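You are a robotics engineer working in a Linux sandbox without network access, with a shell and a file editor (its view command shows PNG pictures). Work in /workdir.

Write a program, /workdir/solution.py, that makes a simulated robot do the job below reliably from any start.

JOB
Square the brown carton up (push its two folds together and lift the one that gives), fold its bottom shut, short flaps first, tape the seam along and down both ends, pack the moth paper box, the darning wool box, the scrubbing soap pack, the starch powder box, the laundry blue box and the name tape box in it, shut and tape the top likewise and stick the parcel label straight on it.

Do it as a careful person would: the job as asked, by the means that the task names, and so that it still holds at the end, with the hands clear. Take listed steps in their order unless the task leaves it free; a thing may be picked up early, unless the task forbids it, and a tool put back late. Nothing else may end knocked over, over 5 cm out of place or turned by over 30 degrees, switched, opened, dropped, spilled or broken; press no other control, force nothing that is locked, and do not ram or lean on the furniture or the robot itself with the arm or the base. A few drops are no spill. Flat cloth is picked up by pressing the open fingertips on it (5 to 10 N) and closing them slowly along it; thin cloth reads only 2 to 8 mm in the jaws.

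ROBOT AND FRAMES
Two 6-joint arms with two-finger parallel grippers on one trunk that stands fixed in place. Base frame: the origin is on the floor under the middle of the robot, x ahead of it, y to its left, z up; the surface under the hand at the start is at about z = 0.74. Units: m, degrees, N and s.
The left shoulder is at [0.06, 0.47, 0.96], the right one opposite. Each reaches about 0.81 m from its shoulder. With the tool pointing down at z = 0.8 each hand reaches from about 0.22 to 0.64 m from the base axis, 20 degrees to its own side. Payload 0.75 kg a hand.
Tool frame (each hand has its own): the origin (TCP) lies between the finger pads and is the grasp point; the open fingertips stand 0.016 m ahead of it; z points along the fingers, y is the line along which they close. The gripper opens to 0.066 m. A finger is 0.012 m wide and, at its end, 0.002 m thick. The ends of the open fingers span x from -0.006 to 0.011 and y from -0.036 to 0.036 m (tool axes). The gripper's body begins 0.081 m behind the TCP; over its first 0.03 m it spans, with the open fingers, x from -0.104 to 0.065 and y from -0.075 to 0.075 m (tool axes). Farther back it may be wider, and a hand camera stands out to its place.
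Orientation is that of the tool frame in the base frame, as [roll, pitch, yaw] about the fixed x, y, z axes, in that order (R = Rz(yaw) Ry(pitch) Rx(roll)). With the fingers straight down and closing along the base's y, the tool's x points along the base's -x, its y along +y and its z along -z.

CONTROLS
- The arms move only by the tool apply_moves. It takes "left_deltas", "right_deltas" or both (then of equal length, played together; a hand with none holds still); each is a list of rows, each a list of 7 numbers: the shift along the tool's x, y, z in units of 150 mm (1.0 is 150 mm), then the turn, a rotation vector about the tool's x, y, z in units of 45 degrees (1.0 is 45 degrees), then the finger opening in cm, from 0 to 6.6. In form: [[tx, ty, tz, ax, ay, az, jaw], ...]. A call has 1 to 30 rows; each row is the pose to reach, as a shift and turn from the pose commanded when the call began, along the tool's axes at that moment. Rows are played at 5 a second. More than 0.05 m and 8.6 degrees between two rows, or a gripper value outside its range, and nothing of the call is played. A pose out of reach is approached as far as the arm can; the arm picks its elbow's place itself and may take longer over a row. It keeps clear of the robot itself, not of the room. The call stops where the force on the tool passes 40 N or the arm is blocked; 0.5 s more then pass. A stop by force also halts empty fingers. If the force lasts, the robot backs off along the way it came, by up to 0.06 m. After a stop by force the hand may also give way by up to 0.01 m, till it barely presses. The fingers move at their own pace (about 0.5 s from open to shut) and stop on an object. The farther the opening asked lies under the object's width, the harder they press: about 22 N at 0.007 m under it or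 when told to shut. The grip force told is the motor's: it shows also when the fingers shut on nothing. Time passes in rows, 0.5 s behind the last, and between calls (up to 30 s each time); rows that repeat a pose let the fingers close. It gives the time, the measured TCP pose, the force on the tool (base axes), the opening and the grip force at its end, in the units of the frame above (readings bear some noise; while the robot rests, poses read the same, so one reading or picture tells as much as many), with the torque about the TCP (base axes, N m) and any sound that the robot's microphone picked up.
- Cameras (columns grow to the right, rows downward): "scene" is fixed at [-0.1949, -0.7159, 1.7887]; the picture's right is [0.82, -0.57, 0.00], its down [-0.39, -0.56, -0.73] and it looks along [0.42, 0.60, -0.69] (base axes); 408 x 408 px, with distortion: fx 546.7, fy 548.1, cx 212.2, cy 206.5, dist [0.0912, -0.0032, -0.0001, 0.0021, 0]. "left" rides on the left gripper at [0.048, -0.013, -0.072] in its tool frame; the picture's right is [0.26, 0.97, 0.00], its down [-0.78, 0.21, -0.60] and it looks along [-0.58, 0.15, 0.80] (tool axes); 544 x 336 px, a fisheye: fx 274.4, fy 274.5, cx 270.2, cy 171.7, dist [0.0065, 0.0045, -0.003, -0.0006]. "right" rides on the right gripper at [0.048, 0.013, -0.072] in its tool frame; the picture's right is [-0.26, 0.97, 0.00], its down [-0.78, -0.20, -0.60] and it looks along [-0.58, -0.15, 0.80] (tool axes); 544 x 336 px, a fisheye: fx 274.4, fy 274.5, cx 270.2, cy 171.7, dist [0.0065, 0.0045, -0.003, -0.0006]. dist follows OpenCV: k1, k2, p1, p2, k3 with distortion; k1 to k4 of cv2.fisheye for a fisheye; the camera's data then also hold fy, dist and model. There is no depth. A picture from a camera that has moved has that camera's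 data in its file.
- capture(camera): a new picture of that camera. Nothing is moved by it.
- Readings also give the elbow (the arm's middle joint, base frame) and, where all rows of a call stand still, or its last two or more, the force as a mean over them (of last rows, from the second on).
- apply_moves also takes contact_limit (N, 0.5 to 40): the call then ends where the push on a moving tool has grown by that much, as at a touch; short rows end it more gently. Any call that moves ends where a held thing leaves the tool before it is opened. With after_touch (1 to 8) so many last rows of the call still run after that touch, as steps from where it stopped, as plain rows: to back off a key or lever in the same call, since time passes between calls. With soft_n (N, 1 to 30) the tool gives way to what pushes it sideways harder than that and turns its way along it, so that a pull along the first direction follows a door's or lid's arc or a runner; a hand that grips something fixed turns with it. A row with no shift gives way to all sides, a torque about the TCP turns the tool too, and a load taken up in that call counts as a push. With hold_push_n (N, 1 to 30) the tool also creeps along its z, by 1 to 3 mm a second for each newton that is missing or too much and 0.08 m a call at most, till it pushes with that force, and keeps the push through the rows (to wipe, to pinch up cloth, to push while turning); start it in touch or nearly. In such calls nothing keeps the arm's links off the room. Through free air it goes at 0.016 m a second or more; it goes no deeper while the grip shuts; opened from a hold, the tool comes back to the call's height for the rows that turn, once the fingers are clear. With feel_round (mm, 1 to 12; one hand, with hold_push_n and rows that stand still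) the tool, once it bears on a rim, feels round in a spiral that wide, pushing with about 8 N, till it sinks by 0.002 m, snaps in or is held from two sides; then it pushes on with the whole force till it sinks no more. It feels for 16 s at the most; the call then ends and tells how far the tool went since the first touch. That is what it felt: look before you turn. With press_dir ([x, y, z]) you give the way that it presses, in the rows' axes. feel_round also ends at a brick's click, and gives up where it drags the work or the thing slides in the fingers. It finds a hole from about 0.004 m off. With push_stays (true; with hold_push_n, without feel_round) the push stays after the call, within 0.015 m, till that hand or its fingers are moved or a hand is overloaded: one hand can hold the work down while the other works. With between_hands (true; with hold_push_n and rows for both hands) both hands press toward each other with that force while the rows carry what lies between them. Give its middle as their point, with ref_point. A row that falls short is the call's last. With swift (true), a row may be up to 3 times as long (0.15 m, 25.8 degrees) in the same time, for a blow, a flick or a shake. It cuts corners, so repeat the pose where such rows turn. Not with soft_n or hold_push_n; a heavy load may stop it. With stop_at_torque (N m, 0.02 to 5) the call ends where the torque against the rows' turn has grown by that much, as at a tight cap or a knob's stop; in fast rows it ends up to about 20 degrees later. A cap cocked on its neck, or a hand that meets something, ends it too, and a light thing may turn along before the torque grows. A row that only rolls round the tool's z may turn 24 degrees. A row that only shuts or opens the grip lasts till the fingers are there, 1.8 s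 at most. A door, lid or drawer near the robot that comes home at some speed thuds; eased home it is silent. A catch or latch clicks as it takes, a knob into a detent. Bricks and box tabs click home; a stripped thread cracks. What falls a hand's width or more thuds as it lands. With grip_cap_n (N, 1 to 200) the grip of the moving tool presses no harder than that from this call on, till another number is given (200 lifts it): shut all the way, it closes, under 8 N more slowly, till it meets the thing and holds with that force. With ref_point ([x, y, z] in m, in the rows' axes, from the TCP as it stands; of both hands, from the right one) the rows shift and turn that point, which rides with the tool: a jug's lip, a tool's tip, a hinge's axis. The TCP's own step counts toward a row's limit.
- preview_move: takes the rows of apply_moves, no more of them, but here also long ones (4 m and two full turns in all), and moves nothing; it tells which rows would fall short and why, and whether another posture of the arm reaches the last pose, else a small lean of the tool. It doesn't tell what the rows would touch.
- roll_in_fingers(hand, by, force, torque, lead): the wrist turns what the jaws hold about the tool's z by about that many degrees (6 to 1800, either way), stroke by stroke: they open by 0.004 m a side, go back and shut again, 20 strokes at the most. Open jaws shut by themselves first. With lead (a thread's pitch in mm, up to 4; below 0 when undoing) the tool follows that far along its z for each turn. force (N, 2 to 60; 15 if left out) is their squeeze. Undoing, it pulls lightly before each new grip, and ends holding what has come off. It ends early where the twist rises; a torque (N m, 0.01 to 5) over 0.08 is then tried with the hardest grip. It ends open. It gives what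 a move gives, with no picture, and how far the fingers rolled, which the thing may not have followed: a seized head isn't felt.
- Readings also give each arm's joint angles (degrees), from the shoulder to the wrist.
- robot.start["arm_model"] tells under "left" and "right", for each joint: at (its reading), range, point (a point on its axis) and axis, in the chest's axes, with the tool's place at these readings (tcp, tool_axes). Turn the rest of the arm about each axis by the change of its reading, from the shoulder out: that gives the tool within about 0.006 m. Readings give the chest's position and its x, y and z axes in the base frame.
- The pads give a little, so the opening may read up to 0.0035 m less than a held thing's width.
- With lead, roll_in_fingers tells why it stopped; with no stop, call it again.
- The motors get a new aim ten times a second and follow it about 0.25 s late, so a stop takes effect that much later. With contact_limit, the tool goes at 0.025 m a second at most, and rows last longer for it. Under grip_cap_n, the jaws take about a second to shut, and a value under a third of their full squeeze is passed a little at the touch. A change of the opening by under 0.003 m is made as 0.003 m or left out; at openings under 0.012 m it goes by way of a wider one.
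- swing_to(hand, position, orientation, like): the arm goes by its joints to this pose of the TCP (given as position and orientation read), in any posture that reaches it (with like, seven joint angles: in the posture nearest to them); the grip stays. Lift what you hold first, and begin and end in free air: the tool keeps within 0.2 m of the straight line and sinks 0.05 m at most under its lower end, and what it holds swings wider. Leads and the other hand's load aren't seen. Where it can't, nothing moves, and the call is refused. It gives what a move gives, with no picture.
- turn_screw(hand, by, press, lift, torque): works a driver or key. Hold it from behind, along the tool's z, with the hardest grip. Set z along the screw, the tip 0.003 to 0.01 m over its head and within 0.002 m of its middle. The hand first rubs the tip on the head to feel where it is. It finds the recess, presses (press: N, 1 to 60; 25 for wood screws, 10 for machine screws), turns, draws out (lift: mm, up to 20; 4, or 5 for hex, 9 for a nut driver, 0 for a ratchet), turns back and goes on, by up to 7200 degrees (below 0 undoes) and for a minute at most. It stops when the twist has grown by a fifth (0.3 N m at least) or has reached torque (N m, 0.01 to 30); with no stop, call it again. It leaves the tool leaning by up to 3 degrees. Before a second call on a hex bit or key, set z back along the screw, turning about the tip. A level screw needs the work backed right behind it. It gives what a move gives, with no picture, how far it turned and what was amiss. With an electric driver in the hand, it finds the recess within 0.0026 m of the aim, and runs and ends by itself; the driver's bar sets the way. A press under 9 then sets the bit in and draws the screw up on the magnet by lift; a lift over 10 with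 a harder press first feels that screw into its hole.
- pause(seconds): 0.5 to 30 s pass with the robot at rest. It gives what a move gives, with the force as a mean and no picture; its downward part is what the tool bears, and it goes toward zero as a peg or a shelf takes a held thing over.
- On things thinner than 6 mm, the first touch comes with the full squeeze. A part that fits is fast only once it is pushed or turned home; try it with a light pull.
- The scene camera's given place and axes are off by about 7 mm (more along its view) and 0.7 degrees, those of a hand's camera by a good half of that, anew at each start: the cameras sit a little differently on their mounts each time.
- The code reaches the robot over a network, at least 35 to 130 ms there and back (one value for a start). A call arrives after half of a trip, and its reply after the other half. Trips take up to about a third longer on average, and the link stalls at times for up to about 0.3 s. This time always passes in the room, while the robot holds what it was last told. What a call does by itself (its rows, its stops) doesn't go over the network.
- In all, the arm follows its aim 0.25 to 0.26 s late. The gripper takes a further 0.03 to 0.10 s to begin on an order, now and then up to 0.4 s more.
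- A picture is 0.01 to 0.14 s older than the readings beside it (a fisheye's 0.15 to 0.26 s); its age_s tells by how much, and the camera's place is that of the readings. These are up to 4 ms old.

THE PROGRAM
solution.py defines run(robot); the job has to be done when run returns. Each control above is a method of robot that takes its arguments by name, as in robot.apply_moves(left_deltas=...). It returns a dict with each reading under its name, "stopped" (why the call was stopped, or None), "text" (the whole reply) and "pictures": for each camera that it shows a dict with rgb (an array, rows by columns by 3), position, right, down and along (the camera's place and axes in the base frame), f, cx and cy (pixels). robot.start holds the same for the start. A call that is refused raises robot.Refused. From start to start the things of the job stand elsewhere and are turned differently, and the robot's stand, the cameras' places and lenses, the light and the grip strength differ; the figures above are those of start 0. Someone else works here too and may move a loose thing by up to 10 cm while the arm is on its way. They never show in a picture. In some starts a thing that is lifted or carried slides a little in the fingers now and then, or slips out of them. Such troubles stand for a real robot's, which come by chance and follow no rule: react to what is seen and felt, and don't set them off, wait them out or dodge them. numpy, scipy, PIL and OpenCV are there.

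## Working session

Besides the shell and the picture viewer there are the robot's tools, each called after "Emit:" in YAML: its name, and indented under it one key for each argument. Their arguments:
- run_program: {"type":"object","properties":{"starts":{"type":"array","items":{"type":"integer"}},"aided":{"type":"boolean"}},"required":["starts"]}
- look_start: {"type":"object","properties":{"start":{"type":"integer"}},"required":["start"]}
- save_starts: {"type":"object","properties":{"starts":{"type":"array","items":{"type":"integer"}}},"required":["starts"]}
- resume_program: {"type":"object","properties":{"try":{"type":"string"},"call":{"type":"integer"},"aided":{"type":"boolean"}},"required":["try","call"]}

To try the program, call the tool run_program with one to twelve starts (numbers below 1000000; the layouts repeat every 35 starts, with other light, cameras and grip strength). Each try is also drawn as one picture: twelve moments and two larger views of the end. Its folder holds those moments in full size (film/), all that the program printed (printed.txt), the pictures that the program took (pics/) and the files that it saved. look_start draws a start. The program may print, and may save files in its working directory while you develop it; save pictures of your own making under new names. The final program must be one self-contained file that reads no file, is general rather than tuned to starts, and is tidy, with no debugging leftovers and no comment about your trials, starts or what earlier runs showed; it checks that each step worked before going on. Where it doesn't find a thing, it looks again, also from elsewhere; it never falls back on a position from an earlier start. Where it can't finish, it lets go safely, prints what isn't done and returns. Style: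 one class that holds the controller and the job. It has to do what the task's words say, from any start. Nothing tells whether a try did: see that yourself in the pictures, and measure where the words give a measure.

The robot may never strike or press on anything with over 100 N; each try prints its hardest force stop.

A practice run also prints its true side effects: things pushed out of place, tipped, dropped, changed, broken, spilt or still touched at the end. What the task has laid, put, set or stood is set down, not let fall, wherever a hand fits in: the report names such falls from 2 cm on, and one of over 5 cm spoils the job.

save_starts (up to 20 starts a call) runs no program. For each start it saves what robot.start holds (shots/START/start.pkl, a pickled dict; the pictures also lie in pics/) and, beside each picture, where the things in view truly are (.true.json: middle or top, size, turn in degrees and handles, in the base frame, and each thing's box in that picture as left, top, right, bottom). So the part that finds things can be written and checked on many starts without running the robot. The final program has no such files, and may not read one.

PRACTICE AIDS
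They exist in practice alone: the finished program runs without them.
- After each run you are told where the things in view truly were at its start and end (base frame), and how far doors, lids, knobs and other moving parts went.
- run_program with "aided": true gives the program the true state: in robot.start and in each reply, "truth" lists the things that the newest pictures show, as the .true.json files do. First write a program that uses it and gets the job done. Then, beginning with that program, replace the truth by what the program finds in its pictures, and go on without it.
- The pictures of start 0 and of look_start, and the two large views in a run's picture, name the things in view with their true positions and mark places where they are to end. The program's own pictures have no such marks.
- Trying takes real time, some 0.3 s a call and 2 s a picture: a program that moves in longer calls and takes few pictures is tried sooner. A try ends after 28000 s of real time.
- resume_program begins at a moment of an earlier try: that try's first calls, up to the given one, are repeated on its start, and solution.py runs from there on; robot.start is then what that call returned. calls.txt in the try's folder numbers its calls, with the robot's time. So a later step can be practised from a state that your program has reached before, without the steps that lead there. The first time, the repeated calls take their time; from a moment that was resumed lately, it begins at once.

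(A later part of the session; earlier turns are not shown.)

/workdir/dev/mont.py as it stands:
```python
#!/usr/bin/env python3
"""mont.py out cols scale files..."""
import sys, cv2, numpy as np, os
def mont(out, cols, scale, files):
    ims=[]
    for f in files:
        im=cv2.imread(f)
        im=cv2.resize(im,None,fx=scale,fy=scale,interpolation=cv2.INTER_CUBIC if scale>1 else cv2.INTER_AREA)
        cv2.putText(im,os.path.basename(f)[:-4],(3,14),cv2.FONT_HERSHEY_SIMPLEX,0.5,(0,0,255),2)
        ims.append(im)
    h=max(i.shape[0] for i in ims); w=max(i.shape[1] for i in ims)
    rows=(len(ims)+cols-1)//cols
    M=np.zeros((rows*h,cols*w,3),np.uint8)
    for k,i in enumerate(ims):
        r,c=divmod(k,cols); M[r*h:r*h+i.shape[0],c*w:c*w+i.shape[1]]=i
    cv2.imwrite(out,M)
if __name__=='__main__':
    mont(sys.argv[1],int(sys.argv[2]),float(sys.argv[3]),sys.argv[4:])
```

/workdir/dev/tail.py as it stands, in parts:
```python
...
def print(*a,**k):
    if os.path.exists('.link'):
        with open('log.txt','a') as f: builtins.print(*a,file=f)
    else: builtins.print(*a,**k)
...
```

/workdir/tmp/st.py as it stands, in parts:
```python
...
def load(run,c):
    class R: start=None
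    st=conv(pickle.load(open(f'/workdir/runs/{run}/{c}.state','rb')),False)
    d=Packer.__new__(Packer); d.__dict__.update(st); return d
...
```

```bash
cd /workdir; sed -n 1,200p src/66_pack.py | sed -n '/def pack/,$p' | tail -150; cat runs/113_start1005/pics/908_right.json
```

```text
    def pack(self):
        """Put the items in, one after the other, and see each lie inside."""
        self.spread_flaps()
        for name in [name for name in ITEMS if name in self.blocks]:
            for _ in range(7):
                signs = self.attempt(self.put_in, name), self.contains(self.spread_flaps(), name)
                if all(signs) or not self.spot(name) and any(signs):
                    break
            else:
                raise Failed(f"the {name} is not in the carton")
            del self.blocks[name]
            self.stranded.discard(name)
        self.work_at(BENCH_Y["left"])

    # ------------------------------------------------------------ the label

    def label_place(self):
        """Where the label belongs: along the seam on the near flap, its gripped end to the right."""
        x, y, yaw = self.carton.pose
        return vec(*(rz(yaw) @ vec(0.04, -0.042, 0))[:2] + (x, y), yaw + 180)

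    def plan_label(self):
        """The plainest pinch that both takes the label off the feeder and lays it on the carton."""
        below = self.blocks["carton"]._replace(top=TABLE + SHUT_HEIGHT - 0.012)
        pinches = itertools.product((0, 15, -15, 30, -30, 45, -45), (20, 30, 40, 50), (1, -1))
        pinches = sorted(pinches, key=lambda pinch: abs(pinch[0]) / 1.5 + pinch[1])
        for least, (skew, pitch, roll) in itertools.product((0.5, 0), pinches):
            if (merit("right", placed(label_way_off(skew, pitch, roll), *self.blocks[LABEL].pose), self.obstacles(LABEL, "feeder")) > least
                    and merit("right", placed(label_way_down(skew, roll), *self.label_place()), [below, *self.obstacles("carton")]) > least):
                return skew, pitch, roll
        raise Failed("the label is out of reach")

    def take_label(self):
        self.withdraw("left")
        self.seek(LABEL)
        skew, pitch, roll = self.plan_label()
        before, pinch, *away = path = placed(label_way_off(skew, pitch, roll), *self.blocks[LABEL].pose)
        self.travel(right=[raised(before, 0.06), *path])
        self.go("right", before)
        self.settle("right")
        self.go("right", pinch, step=0.006)
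        self.settle("right")
        self.grip("right", 0, 6, grip_cap_n=200)
        self.hold("right", points=vec(*itertools.product((-0.04, 0.04), (-0.03 * roll,), (0.12,))))
        self.go("right", away[0]._replace(jaw=0), step=0.005)
        self.go("right", away[1]._replace(jaw=0), step=0.01)
        return label_way_down(skew, roll)

    def see_label(self, held):
        """How far the label, held above its place or lying on it, is off that place: x and y in its axes, and its turn."""
        x, y, yaw = self.label_place()
        view = self.look("left", vec(x, y, TABLE + SHUT_HEIGHT + 0.06 * held), 0.28, (20, 35))
        grip = vec(0.057 - 0.102 * cosd(36), 0, SHUT_HEIGHT + 0.102 * sind(36) + 0.04) if held else vec(-0.045, 0, SHUT_HEIGHT)

        def shape(off):
            sheet = cuboid((*LABEL_SIZE, 0.0005), 0.045 * X) @ ry(off[3]).T + grip
            return set_down([sheet @ rz(off[2]).T + (*off[:2], 0)], x, y, yaw)

        score, off = fit([view], "white", shape, [vec(0, 0, turned, 36 * held) for turned in (0, -20, 20)],
                         vec(0.015, 0.015, 12, 8 if held else 0.5))
        return off[:3] if score > 0.65 else None

    def dab(self, *places):
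        """Press the label on with the left hand's open fingertips, at these places along it; they stay on the last."""
        def at(x, up, force=0.0):
            return placed(aim(vec(x, 0, SHUT_HEIGHT + up), rz(180) @ leaning(30), TIP, 4.2, -force * UP), *self.label_place())

        if not self.arm["left"].push.any():
            self.travel(left=[at(places[0], 0.05)])
        for x in places:
            self.shift("left", 0.015 * UP, push=ZERO)
            self.go("left", at(x, 0.015))
            self.settle("left")
            self.go("left", [at(x, 0.002), at(x, -0.002, 7)], step=0.005)

    def lay_label(self):
        path, (x, y, yaw) = self.take_label(), self.label_place()
        self.travel(right=placed(path, x, y, yaw))
        self.settle("right")
        off = self.see_label(held=True)
        if off is not None:
            (x, y, _), yaw = vec(x, y, 0) - rz(yaw - off[2]) @ vec(*off[:2], 0), yaw - off[2]
        path = placed(path, x, y, yaw)
        self.go("right", path[0])
        self.settle("right")
        self.go("right", path[1:], step=0.006)
        self.dab(0.04, 0.003)
        self.release("right", 0.8)
        back = -unit(path[-1].R[:, 2] * (1, 1, 0))
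        self.shift("right", 0.03 * back, step=0.005)
        self.shift("right", 0.08 * back + 0.06 * UP)

    def stick_label(self):
        self.see_carton()
        if self.see_label(held=False) is None:
            self.lay_label()
        self.dab(-0.022, -0.045)
        self.shift("left", 0.08 * UP, push=ZERO)
        self.see_carton()
        off = self.see_label(held=False)
        if off is None:
            raise Failed("the label is not on the carton")
        if abs(off[2]) > 5:
            print("The label is not straight.")

    # ------------------------------------------------------------ the job

    def return_gun(self):
        """Put the gun back where it was found; the parcel makes way if it has to."""
        if self.gun_home.gap(self.blocks["carton"]) < 0.04:
            self.bench = self.bench + (0, 0.08, 0)
            self.centre_carton()
        self.gun_place = self.gun_home
        self.stow_gun()

    def run(self):
        steps = [("find the things", self.survey), ("make room", self.make_room), ("square the carton", self.square),
                 ("turn it bottom up", self.turn_to, INVERTED), ("fold the bottom", self.fold_flaps), ("tape the bottom", self.tape),
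                 ("make room", self.make_room), ("turn it upright", self.turn_to, UPRIGHT), ("pack it", self.pack),
                 ("fold the top", self.fold_flaps), ("tape the top", self.tape), ("stick the label on", self.stick_label),
                 ("put the tape gun back", self.return_gun)]
        try:
            while steps:
                self.insist(*steps[0][1:])
                steps.pop(0)
        except (Failed, self.robot.Refused) as trouble:
            print(f"Stopped: {trouble}. Not done: {', '.join(step[0] for step in steps)}.")
        self.finish()

    def finish(self):
        """Let go of everything and take the hands away."""
        for step in (self.let_go, lambda: self.withdraw("left"), lambda: self.withdraw("right")):
            try:
                step()
            except (Failed, self.robot.Refused) as trouble:
                print(f"While clearing the hands: {trouble}.")
{"position": [0.3498, -0.435, 1.0712], "right": [-0.7726, 0.6341, -0.0296], "down": [0.476, 0.6096, 0.6339], "along": [0.42, 0.4757, -0.7729], "f": 274.4, "cx": 270.2, "cy": 171.7, "fy": 274.5, "dist": [0.0065, 0.0045, -0.003, -0.0006], "model": "fisheye", "age_s": 0.21}
```

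```bash
cd /workdir; P=runs/113_start1005/pics; python3 dev/mont.py tmp/m.png 6 0.5 $(ls $P/*.png | sed -n '/\/318_/,/\/428_/p') $(ls $P/*.png | sed -n '/\/611_/,/\/654_/p') $(ls $P/*.png | sed -n '/\/818_/,$p')
```

```text
(no output)
```

View /workdir/tmp/m.png

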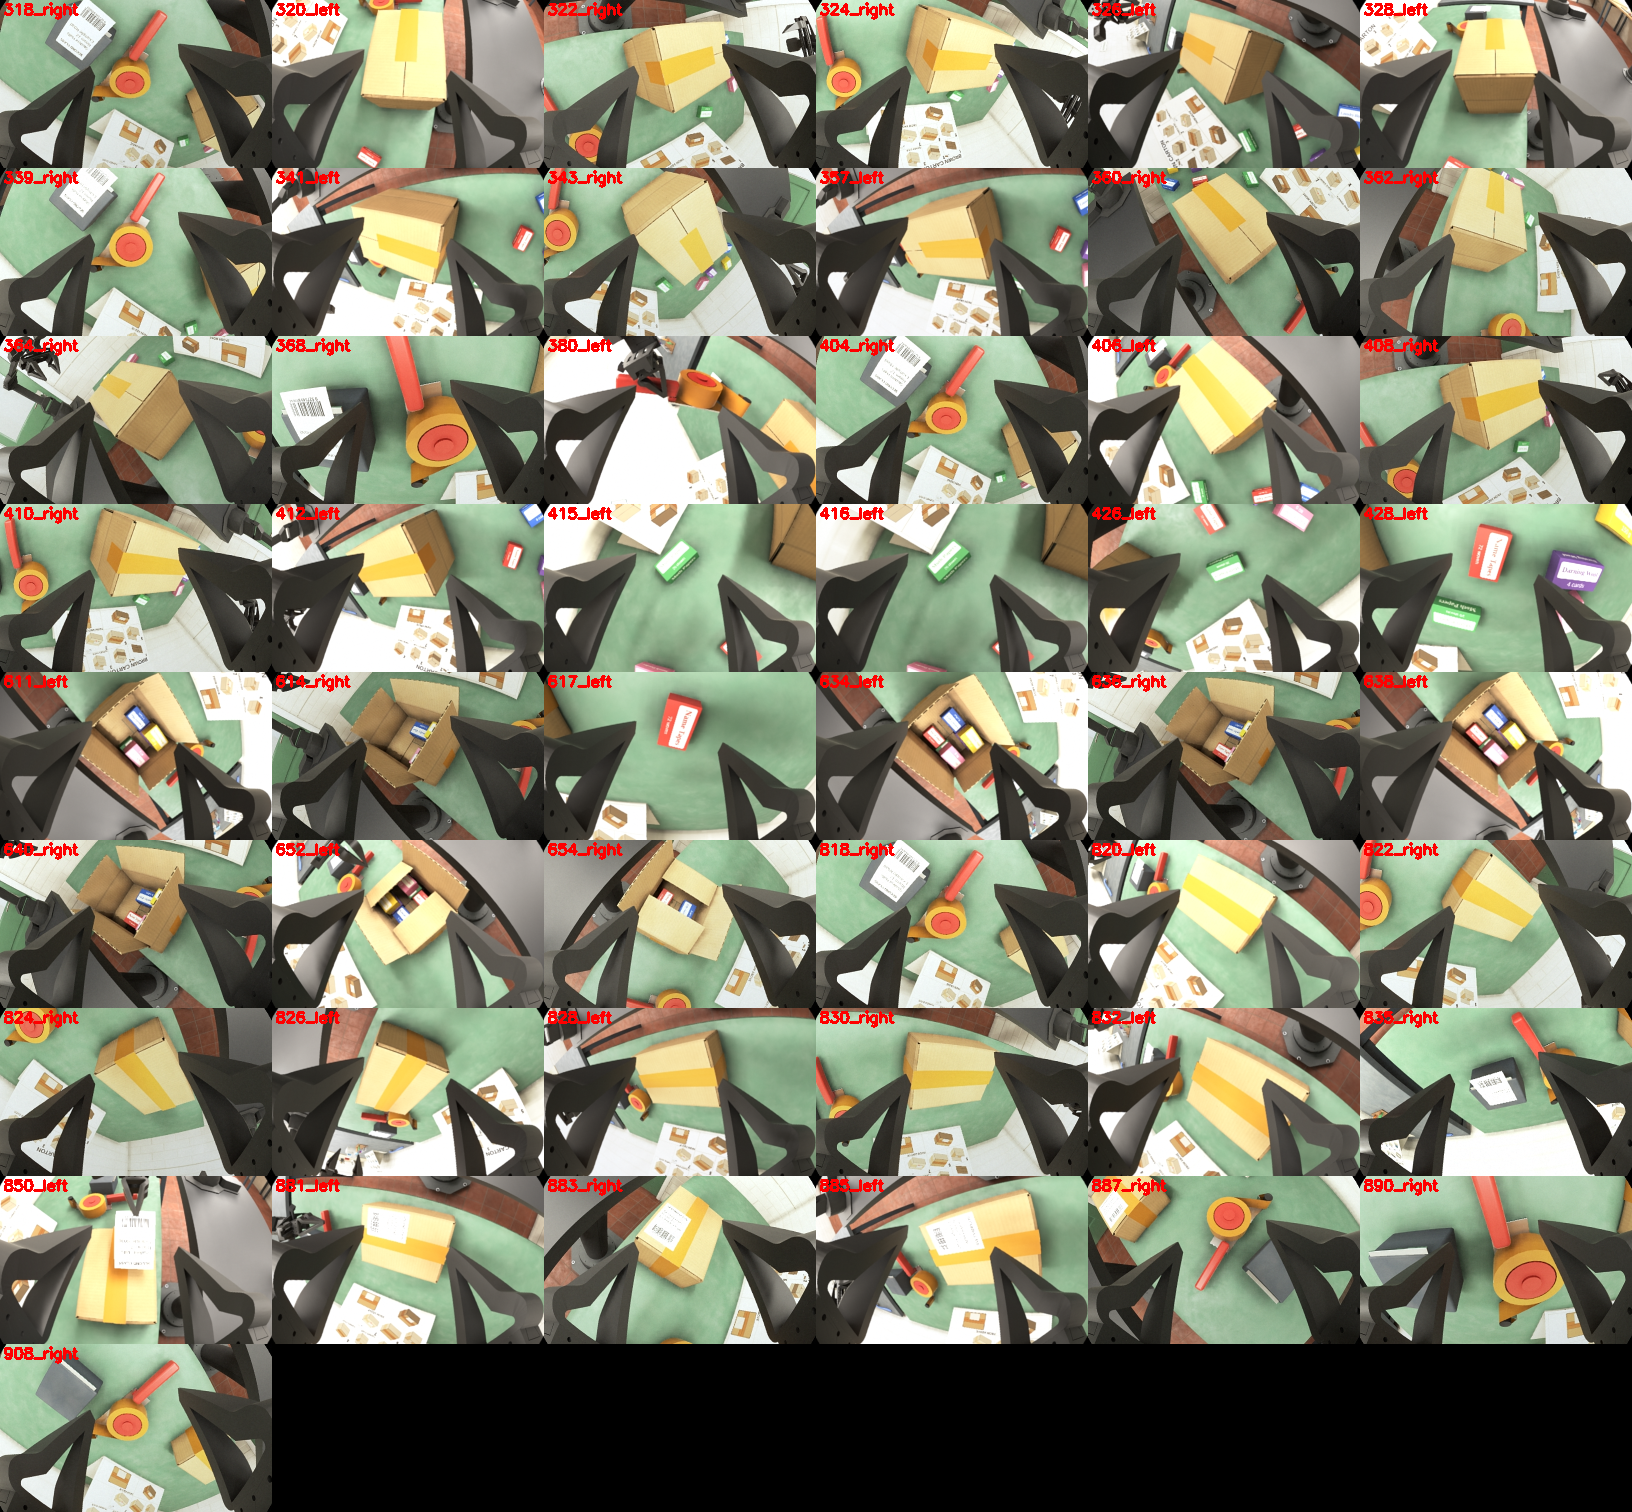

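```bash
cd /workdir; cat > tmp/pick.py <<'E'
import json,glob,sys,numpy as np,os
s=sys.argv[1]
for f in sorted(glob.glob(f'runs/113_start{s}/pics/*.json'),key=lambda f:int(os.path.basename(f).split('_')[0])):
    if 'true' in f or 'scene' in f: continue
    d=json.load(open(f)); p=np.array(d['position']); a=np.array(d['along'])
    n=int(os.path.basename(f).split('_')[0])
    if n>300: print(os.path.basename(f)[:-5],p.round(2),(p+0.3*a).round(2),round(np.degrees(np.arcsin(-a[2]))))
E
python3 tmp/pick.py 1005 | awk 'NR<=26 || (NR>=46)' | head -90
```

```text
318_right [ 0.38 -0.44  1.07] [ 0.51 -0.3   0.84] 51
320_left [0.35 0.19 1.2 ] [0.36 0.11 0.91] 74
322_right [ 0.34 -0.23  1.14] [ 0.43 -0.05  0.91] 49
324_right [ 0.29 -0.24  1.13] [ 0.43 -0.05  0.95] 37
326_left [0.26 0.29 1.14] [0.41 0.14 0.93] 45
328_left [0.35 0.32 1.14] [0.36 0.15 0.89] 55
339_right [ 0.45 -0.37  1.11] [ 0.54 -0.28  0.83] 66
341_left [0.23 0.21 1.15] [0.39 0.05 0.94] 42
343_right [ 0.34 -0.25  1.13] [ 0.41 -0.04  0.93] 43
357_left [0.23 0.22 1.14] [0.39 0.07 0.94] 43
360_right [ 0.28 -0.12  1.2 ] [ 0.34 -0.05  0.92] 73
362_right [ 0.29 -0.25  1.13] [ 0.41 -0.12  0.89] 53
364_right [ 0.37 -0.3   1.09] [ 0.34 -0.09  0.88] 45
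368_right [ 0.41 -0.34  0.93] [ 0.59 -0.33  0.69] 52
380_left [ 0.25 -0.02  1.29] [ 0.45 -0.19  1.13] 30
404_right [ 0.38 -0.44  1.07] [ 0.52 -0.3   0.84] 51
406_left [0.35 0.18 1.2 ] [0.4  0.1  0.91] 71
408_right [ 0.34 -0.24  1.13] [ 0.43 -0.06  0.91] 49
410_right [ 0.29 -0.25  1.13] [ 0.44 -0.06  0.95] 38
412_left [0.27 0.28 1.14] [0.42 0.1  0.96] 38
415_left [0.5  0.29 1.02] [0.61 0.27 0.74] 68
416_left [0.5  0.29 1.02] [0.61 0.27 0.74] 68
426_left [0.44 0.39 1.07] [0.57 0.24 0.84] 49
428_left [0.38 0.34 0.93] [0.56 0.33 0.69] 53
445_left [0.33 0.27 1.14] [0.38 0.04 0.95] 39
447_right [ 0.34 -0.23  1.14] [ 0.41 -0.08  0.88] 57
595_right [ 0.34 -0.25  1.14] [ 0.34 -0.09  0.88] 59
598_left [0.27 0.48 0.92] [0.42 0.33 0.71] 45
611_left [0.35 0.17 1.2 ] [ 0.34 -0.    0.95] 55
614_right [ 0.34 -0.25  1.14] [ 0.33 -0.1   0.88] 59
617_left [0.36 0.34 0.91] [0.57 0.32 0.7 ] 45
634_left [0.35 0.16 1.2 ] [ 0.35 -0.01  0.95] 56
636_right [ 0.33 -0.25  1.14] [ 0.33 -0.1   0.88] 59
638_left [0.35 0.16 1.2 ] [ 0.34 -0.01  0.95] 55
640_right [ 0.33 -0.26  1.14] [ 0.33 -0.1   0.88] 59
652_left [0.35 0.16 1.2 ] [0.4  0.08 0.91] 71
654_right [ 0.34 -0.17  1.19] [ 0.41 -0.09  0.9 ] 70
671_left [0.23 0.08 1.19] [0.38 0.03 0.94] 58
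674_right [ 0.23 -0.09  1.19] [ 0.39 -0.04  0.95] 55
689_left [0.34 0.16 1.18] [ 0.38 -0.01  0.94] 54
691_right [ 0.28 -0.14  1.18] [ 0.4  -0.07  0.91] 61
693_right [ 0.33 -0.29  1.07] [ 0.53 -0.3   0.84] 48
696_left [0.34 0.16 1.18] [ 0.38 -0.01  0.94] 54
698_right [ 0.23 -0.22  1.12] [ 0.38 -0.05  0.92] 41
701_right [ 0.41 -0.34  0.92] [ 0.59 -0.33  0.69] 52
712_left [ 0.25 -0.03  1.21] [ 0.45 -0.2   1.05] 31
734_right [ 0.38 -0.44  1.07] [ 0.52 -0.3   0.84] 51
736_left [0.35 0.17 1.16] [0.36 0.09 0.87] 74
738_right [ 0.34 -0.26  1.1 ] [ 0.41 -0.05  0.89] 43
740_left [0.39 0.18 1.17] [0.34 0.08 0.89] 69
742_right [ 0.2  -0.05  1.16] [ 0.37 -0.04  0.92] 54
744_right [ 0.28 -0.27  1.06] [ 0.4  -0.05  0.89] 35
746_left [0.26 0.26 1.06] [0.4  0.1  0.85] 45
748_left [0.35 0.29 1.05] [0.35 0.12 0.81] 55
758_right [ 0.45 -0.37  1.11] [ 0.54 -0.29  0.83] 66
760_left [0.33 0.25 1.1 ] [0.38 0.02 0.91] 39
762_right [ 0.34 -0.25  1.1 ] [ 0.41 -0.04  0.9 ] 43
776_left [0.34 0.27 1.1 ] [0.42 0.1  0.87] 50
779_right [ 0.28 -0.12  1.16] [ 0.34 -0.06  0.88] 73
781_right [ 0.29 -0.25  1.04] [ 0.43 -0.1   0.83] 45
783_right [ 0.37 -0.27  1.05] [ 0.38 -0.11  0.8 ] 57
786_right [ 0.41 -0.33  0.92] [ 0.59 -0.33  0.69] 51
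796_left [ 0.24 -0.02  1.21] [ 0.44 -0.19  1.05] 31
818_right [ 0.38 -0.44  1.07] [ 0.51 -0.3   0.84] 51
820_left [0.29 0.15 1.16] [0.4  0.08 0.89] 64
822_right [ 0.35 -0.24  1.1 ] [ 0.42 -0.03  0.89] 43
824_right [ 0.29 -0.25  1.05] [ 0.4  -0.03  0.88] 35
826_left [0.26 0.28 1.06] [0.4  0.07 0.89] 34
828_left [0.23 0.23 1.1 ] [0.39 0.07 0.9 ] 43
830_right [ 0.24 -0.19  1.1 ] [ 0.39 -0.03  0.9 ] 42
832_left [0.27 0.11 1.08] [ 0.39 -0.01  0.83] 55
835_right [ 0.26 -0.35  1.01] [ 0.5  -0.44  0.84] 33
850_left [0.34 0.13 1.14] [0.34 0.   0.86] 64
881_left [0.23 0.1  1.16] [0.39 0.06 0.9 ] 58
883_right [ 0.34 -0.24  1.09] [ 0.41 -0.09  0.83] 59
885_left [0.26 0.11 1.08] [ 0.4  -0.04  0.86] 47
887_right [ 0.44 -0.37  1.1 ] [ 0.46 -0.36  0.8 ] 86
890_right [ 0.41 -0.33  0.93] [ 0.59 -0.33  0.69] 52
908_right [ 0.35 -0.44  1.07] [ 0.48 -0.29  0.84] 51
```

```bash
cd /workdir; cat > tmp/pick.py <<'E'
import json,glob,sys,numpy as np,os
sys.path.insert(0,'dev'); from mont import mont
for s in sys.argv[1:]:
    L=[]
    for f in sorted(glob.glob(f'runs/113_start{s}/pics/*.json'),key=lambda f:int(os.path.basename(f).split('_')[0])):
        if 'true' in f or 'scene' in f: continue
        d=json.load(open(f)); p=np.array(d['position']); a=np.array(d['along'])
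        L.append((f[:-5]+'.png','left' in f,p,p+0.3*a))
    seat=[i for i,(f,l,p,t) in enumerate(L) if l and t[2]>1.0 and t[1]<-0.1]
    b=max(i for i in seat if L[i][3][2]>1.09); t=max(seat)
    item=max(i for i,(f,l,p,q) in enumerate(L[:t]) if l and q[2]<0.78)
    lab=max(i for i,(f,l,p,q) in enumerate(L) if l)
    idx=list(range(b+2,b+7))+[item+1,item+2,item+3,item+4,item+5]+list(range(t+2,t+7))+[lab-2,lab-1,lab,len(L)-1]
    mont(f'tmp/v{s}.png',5,0.62,[L[i][0] for i in idx]+[sorted(glob.glob(f'runs/113_start{s}/film/*.png'))[-1]][:0])
E
python3 tmp/pick.py 1002 1005 1008 1010 1013 1017 1019 1023 1027 1030; ls tmp/v10*.png
```

```text
tmp/v1002.png
tmp/v1005.png
tmp/v1008.png
tmp/v1010.png
tmp/v1013.png
tmp/v1017.png
tmp/v1019.png
tmp/v1023.png
tmp/v1027.png
tmp/v1030.png
```

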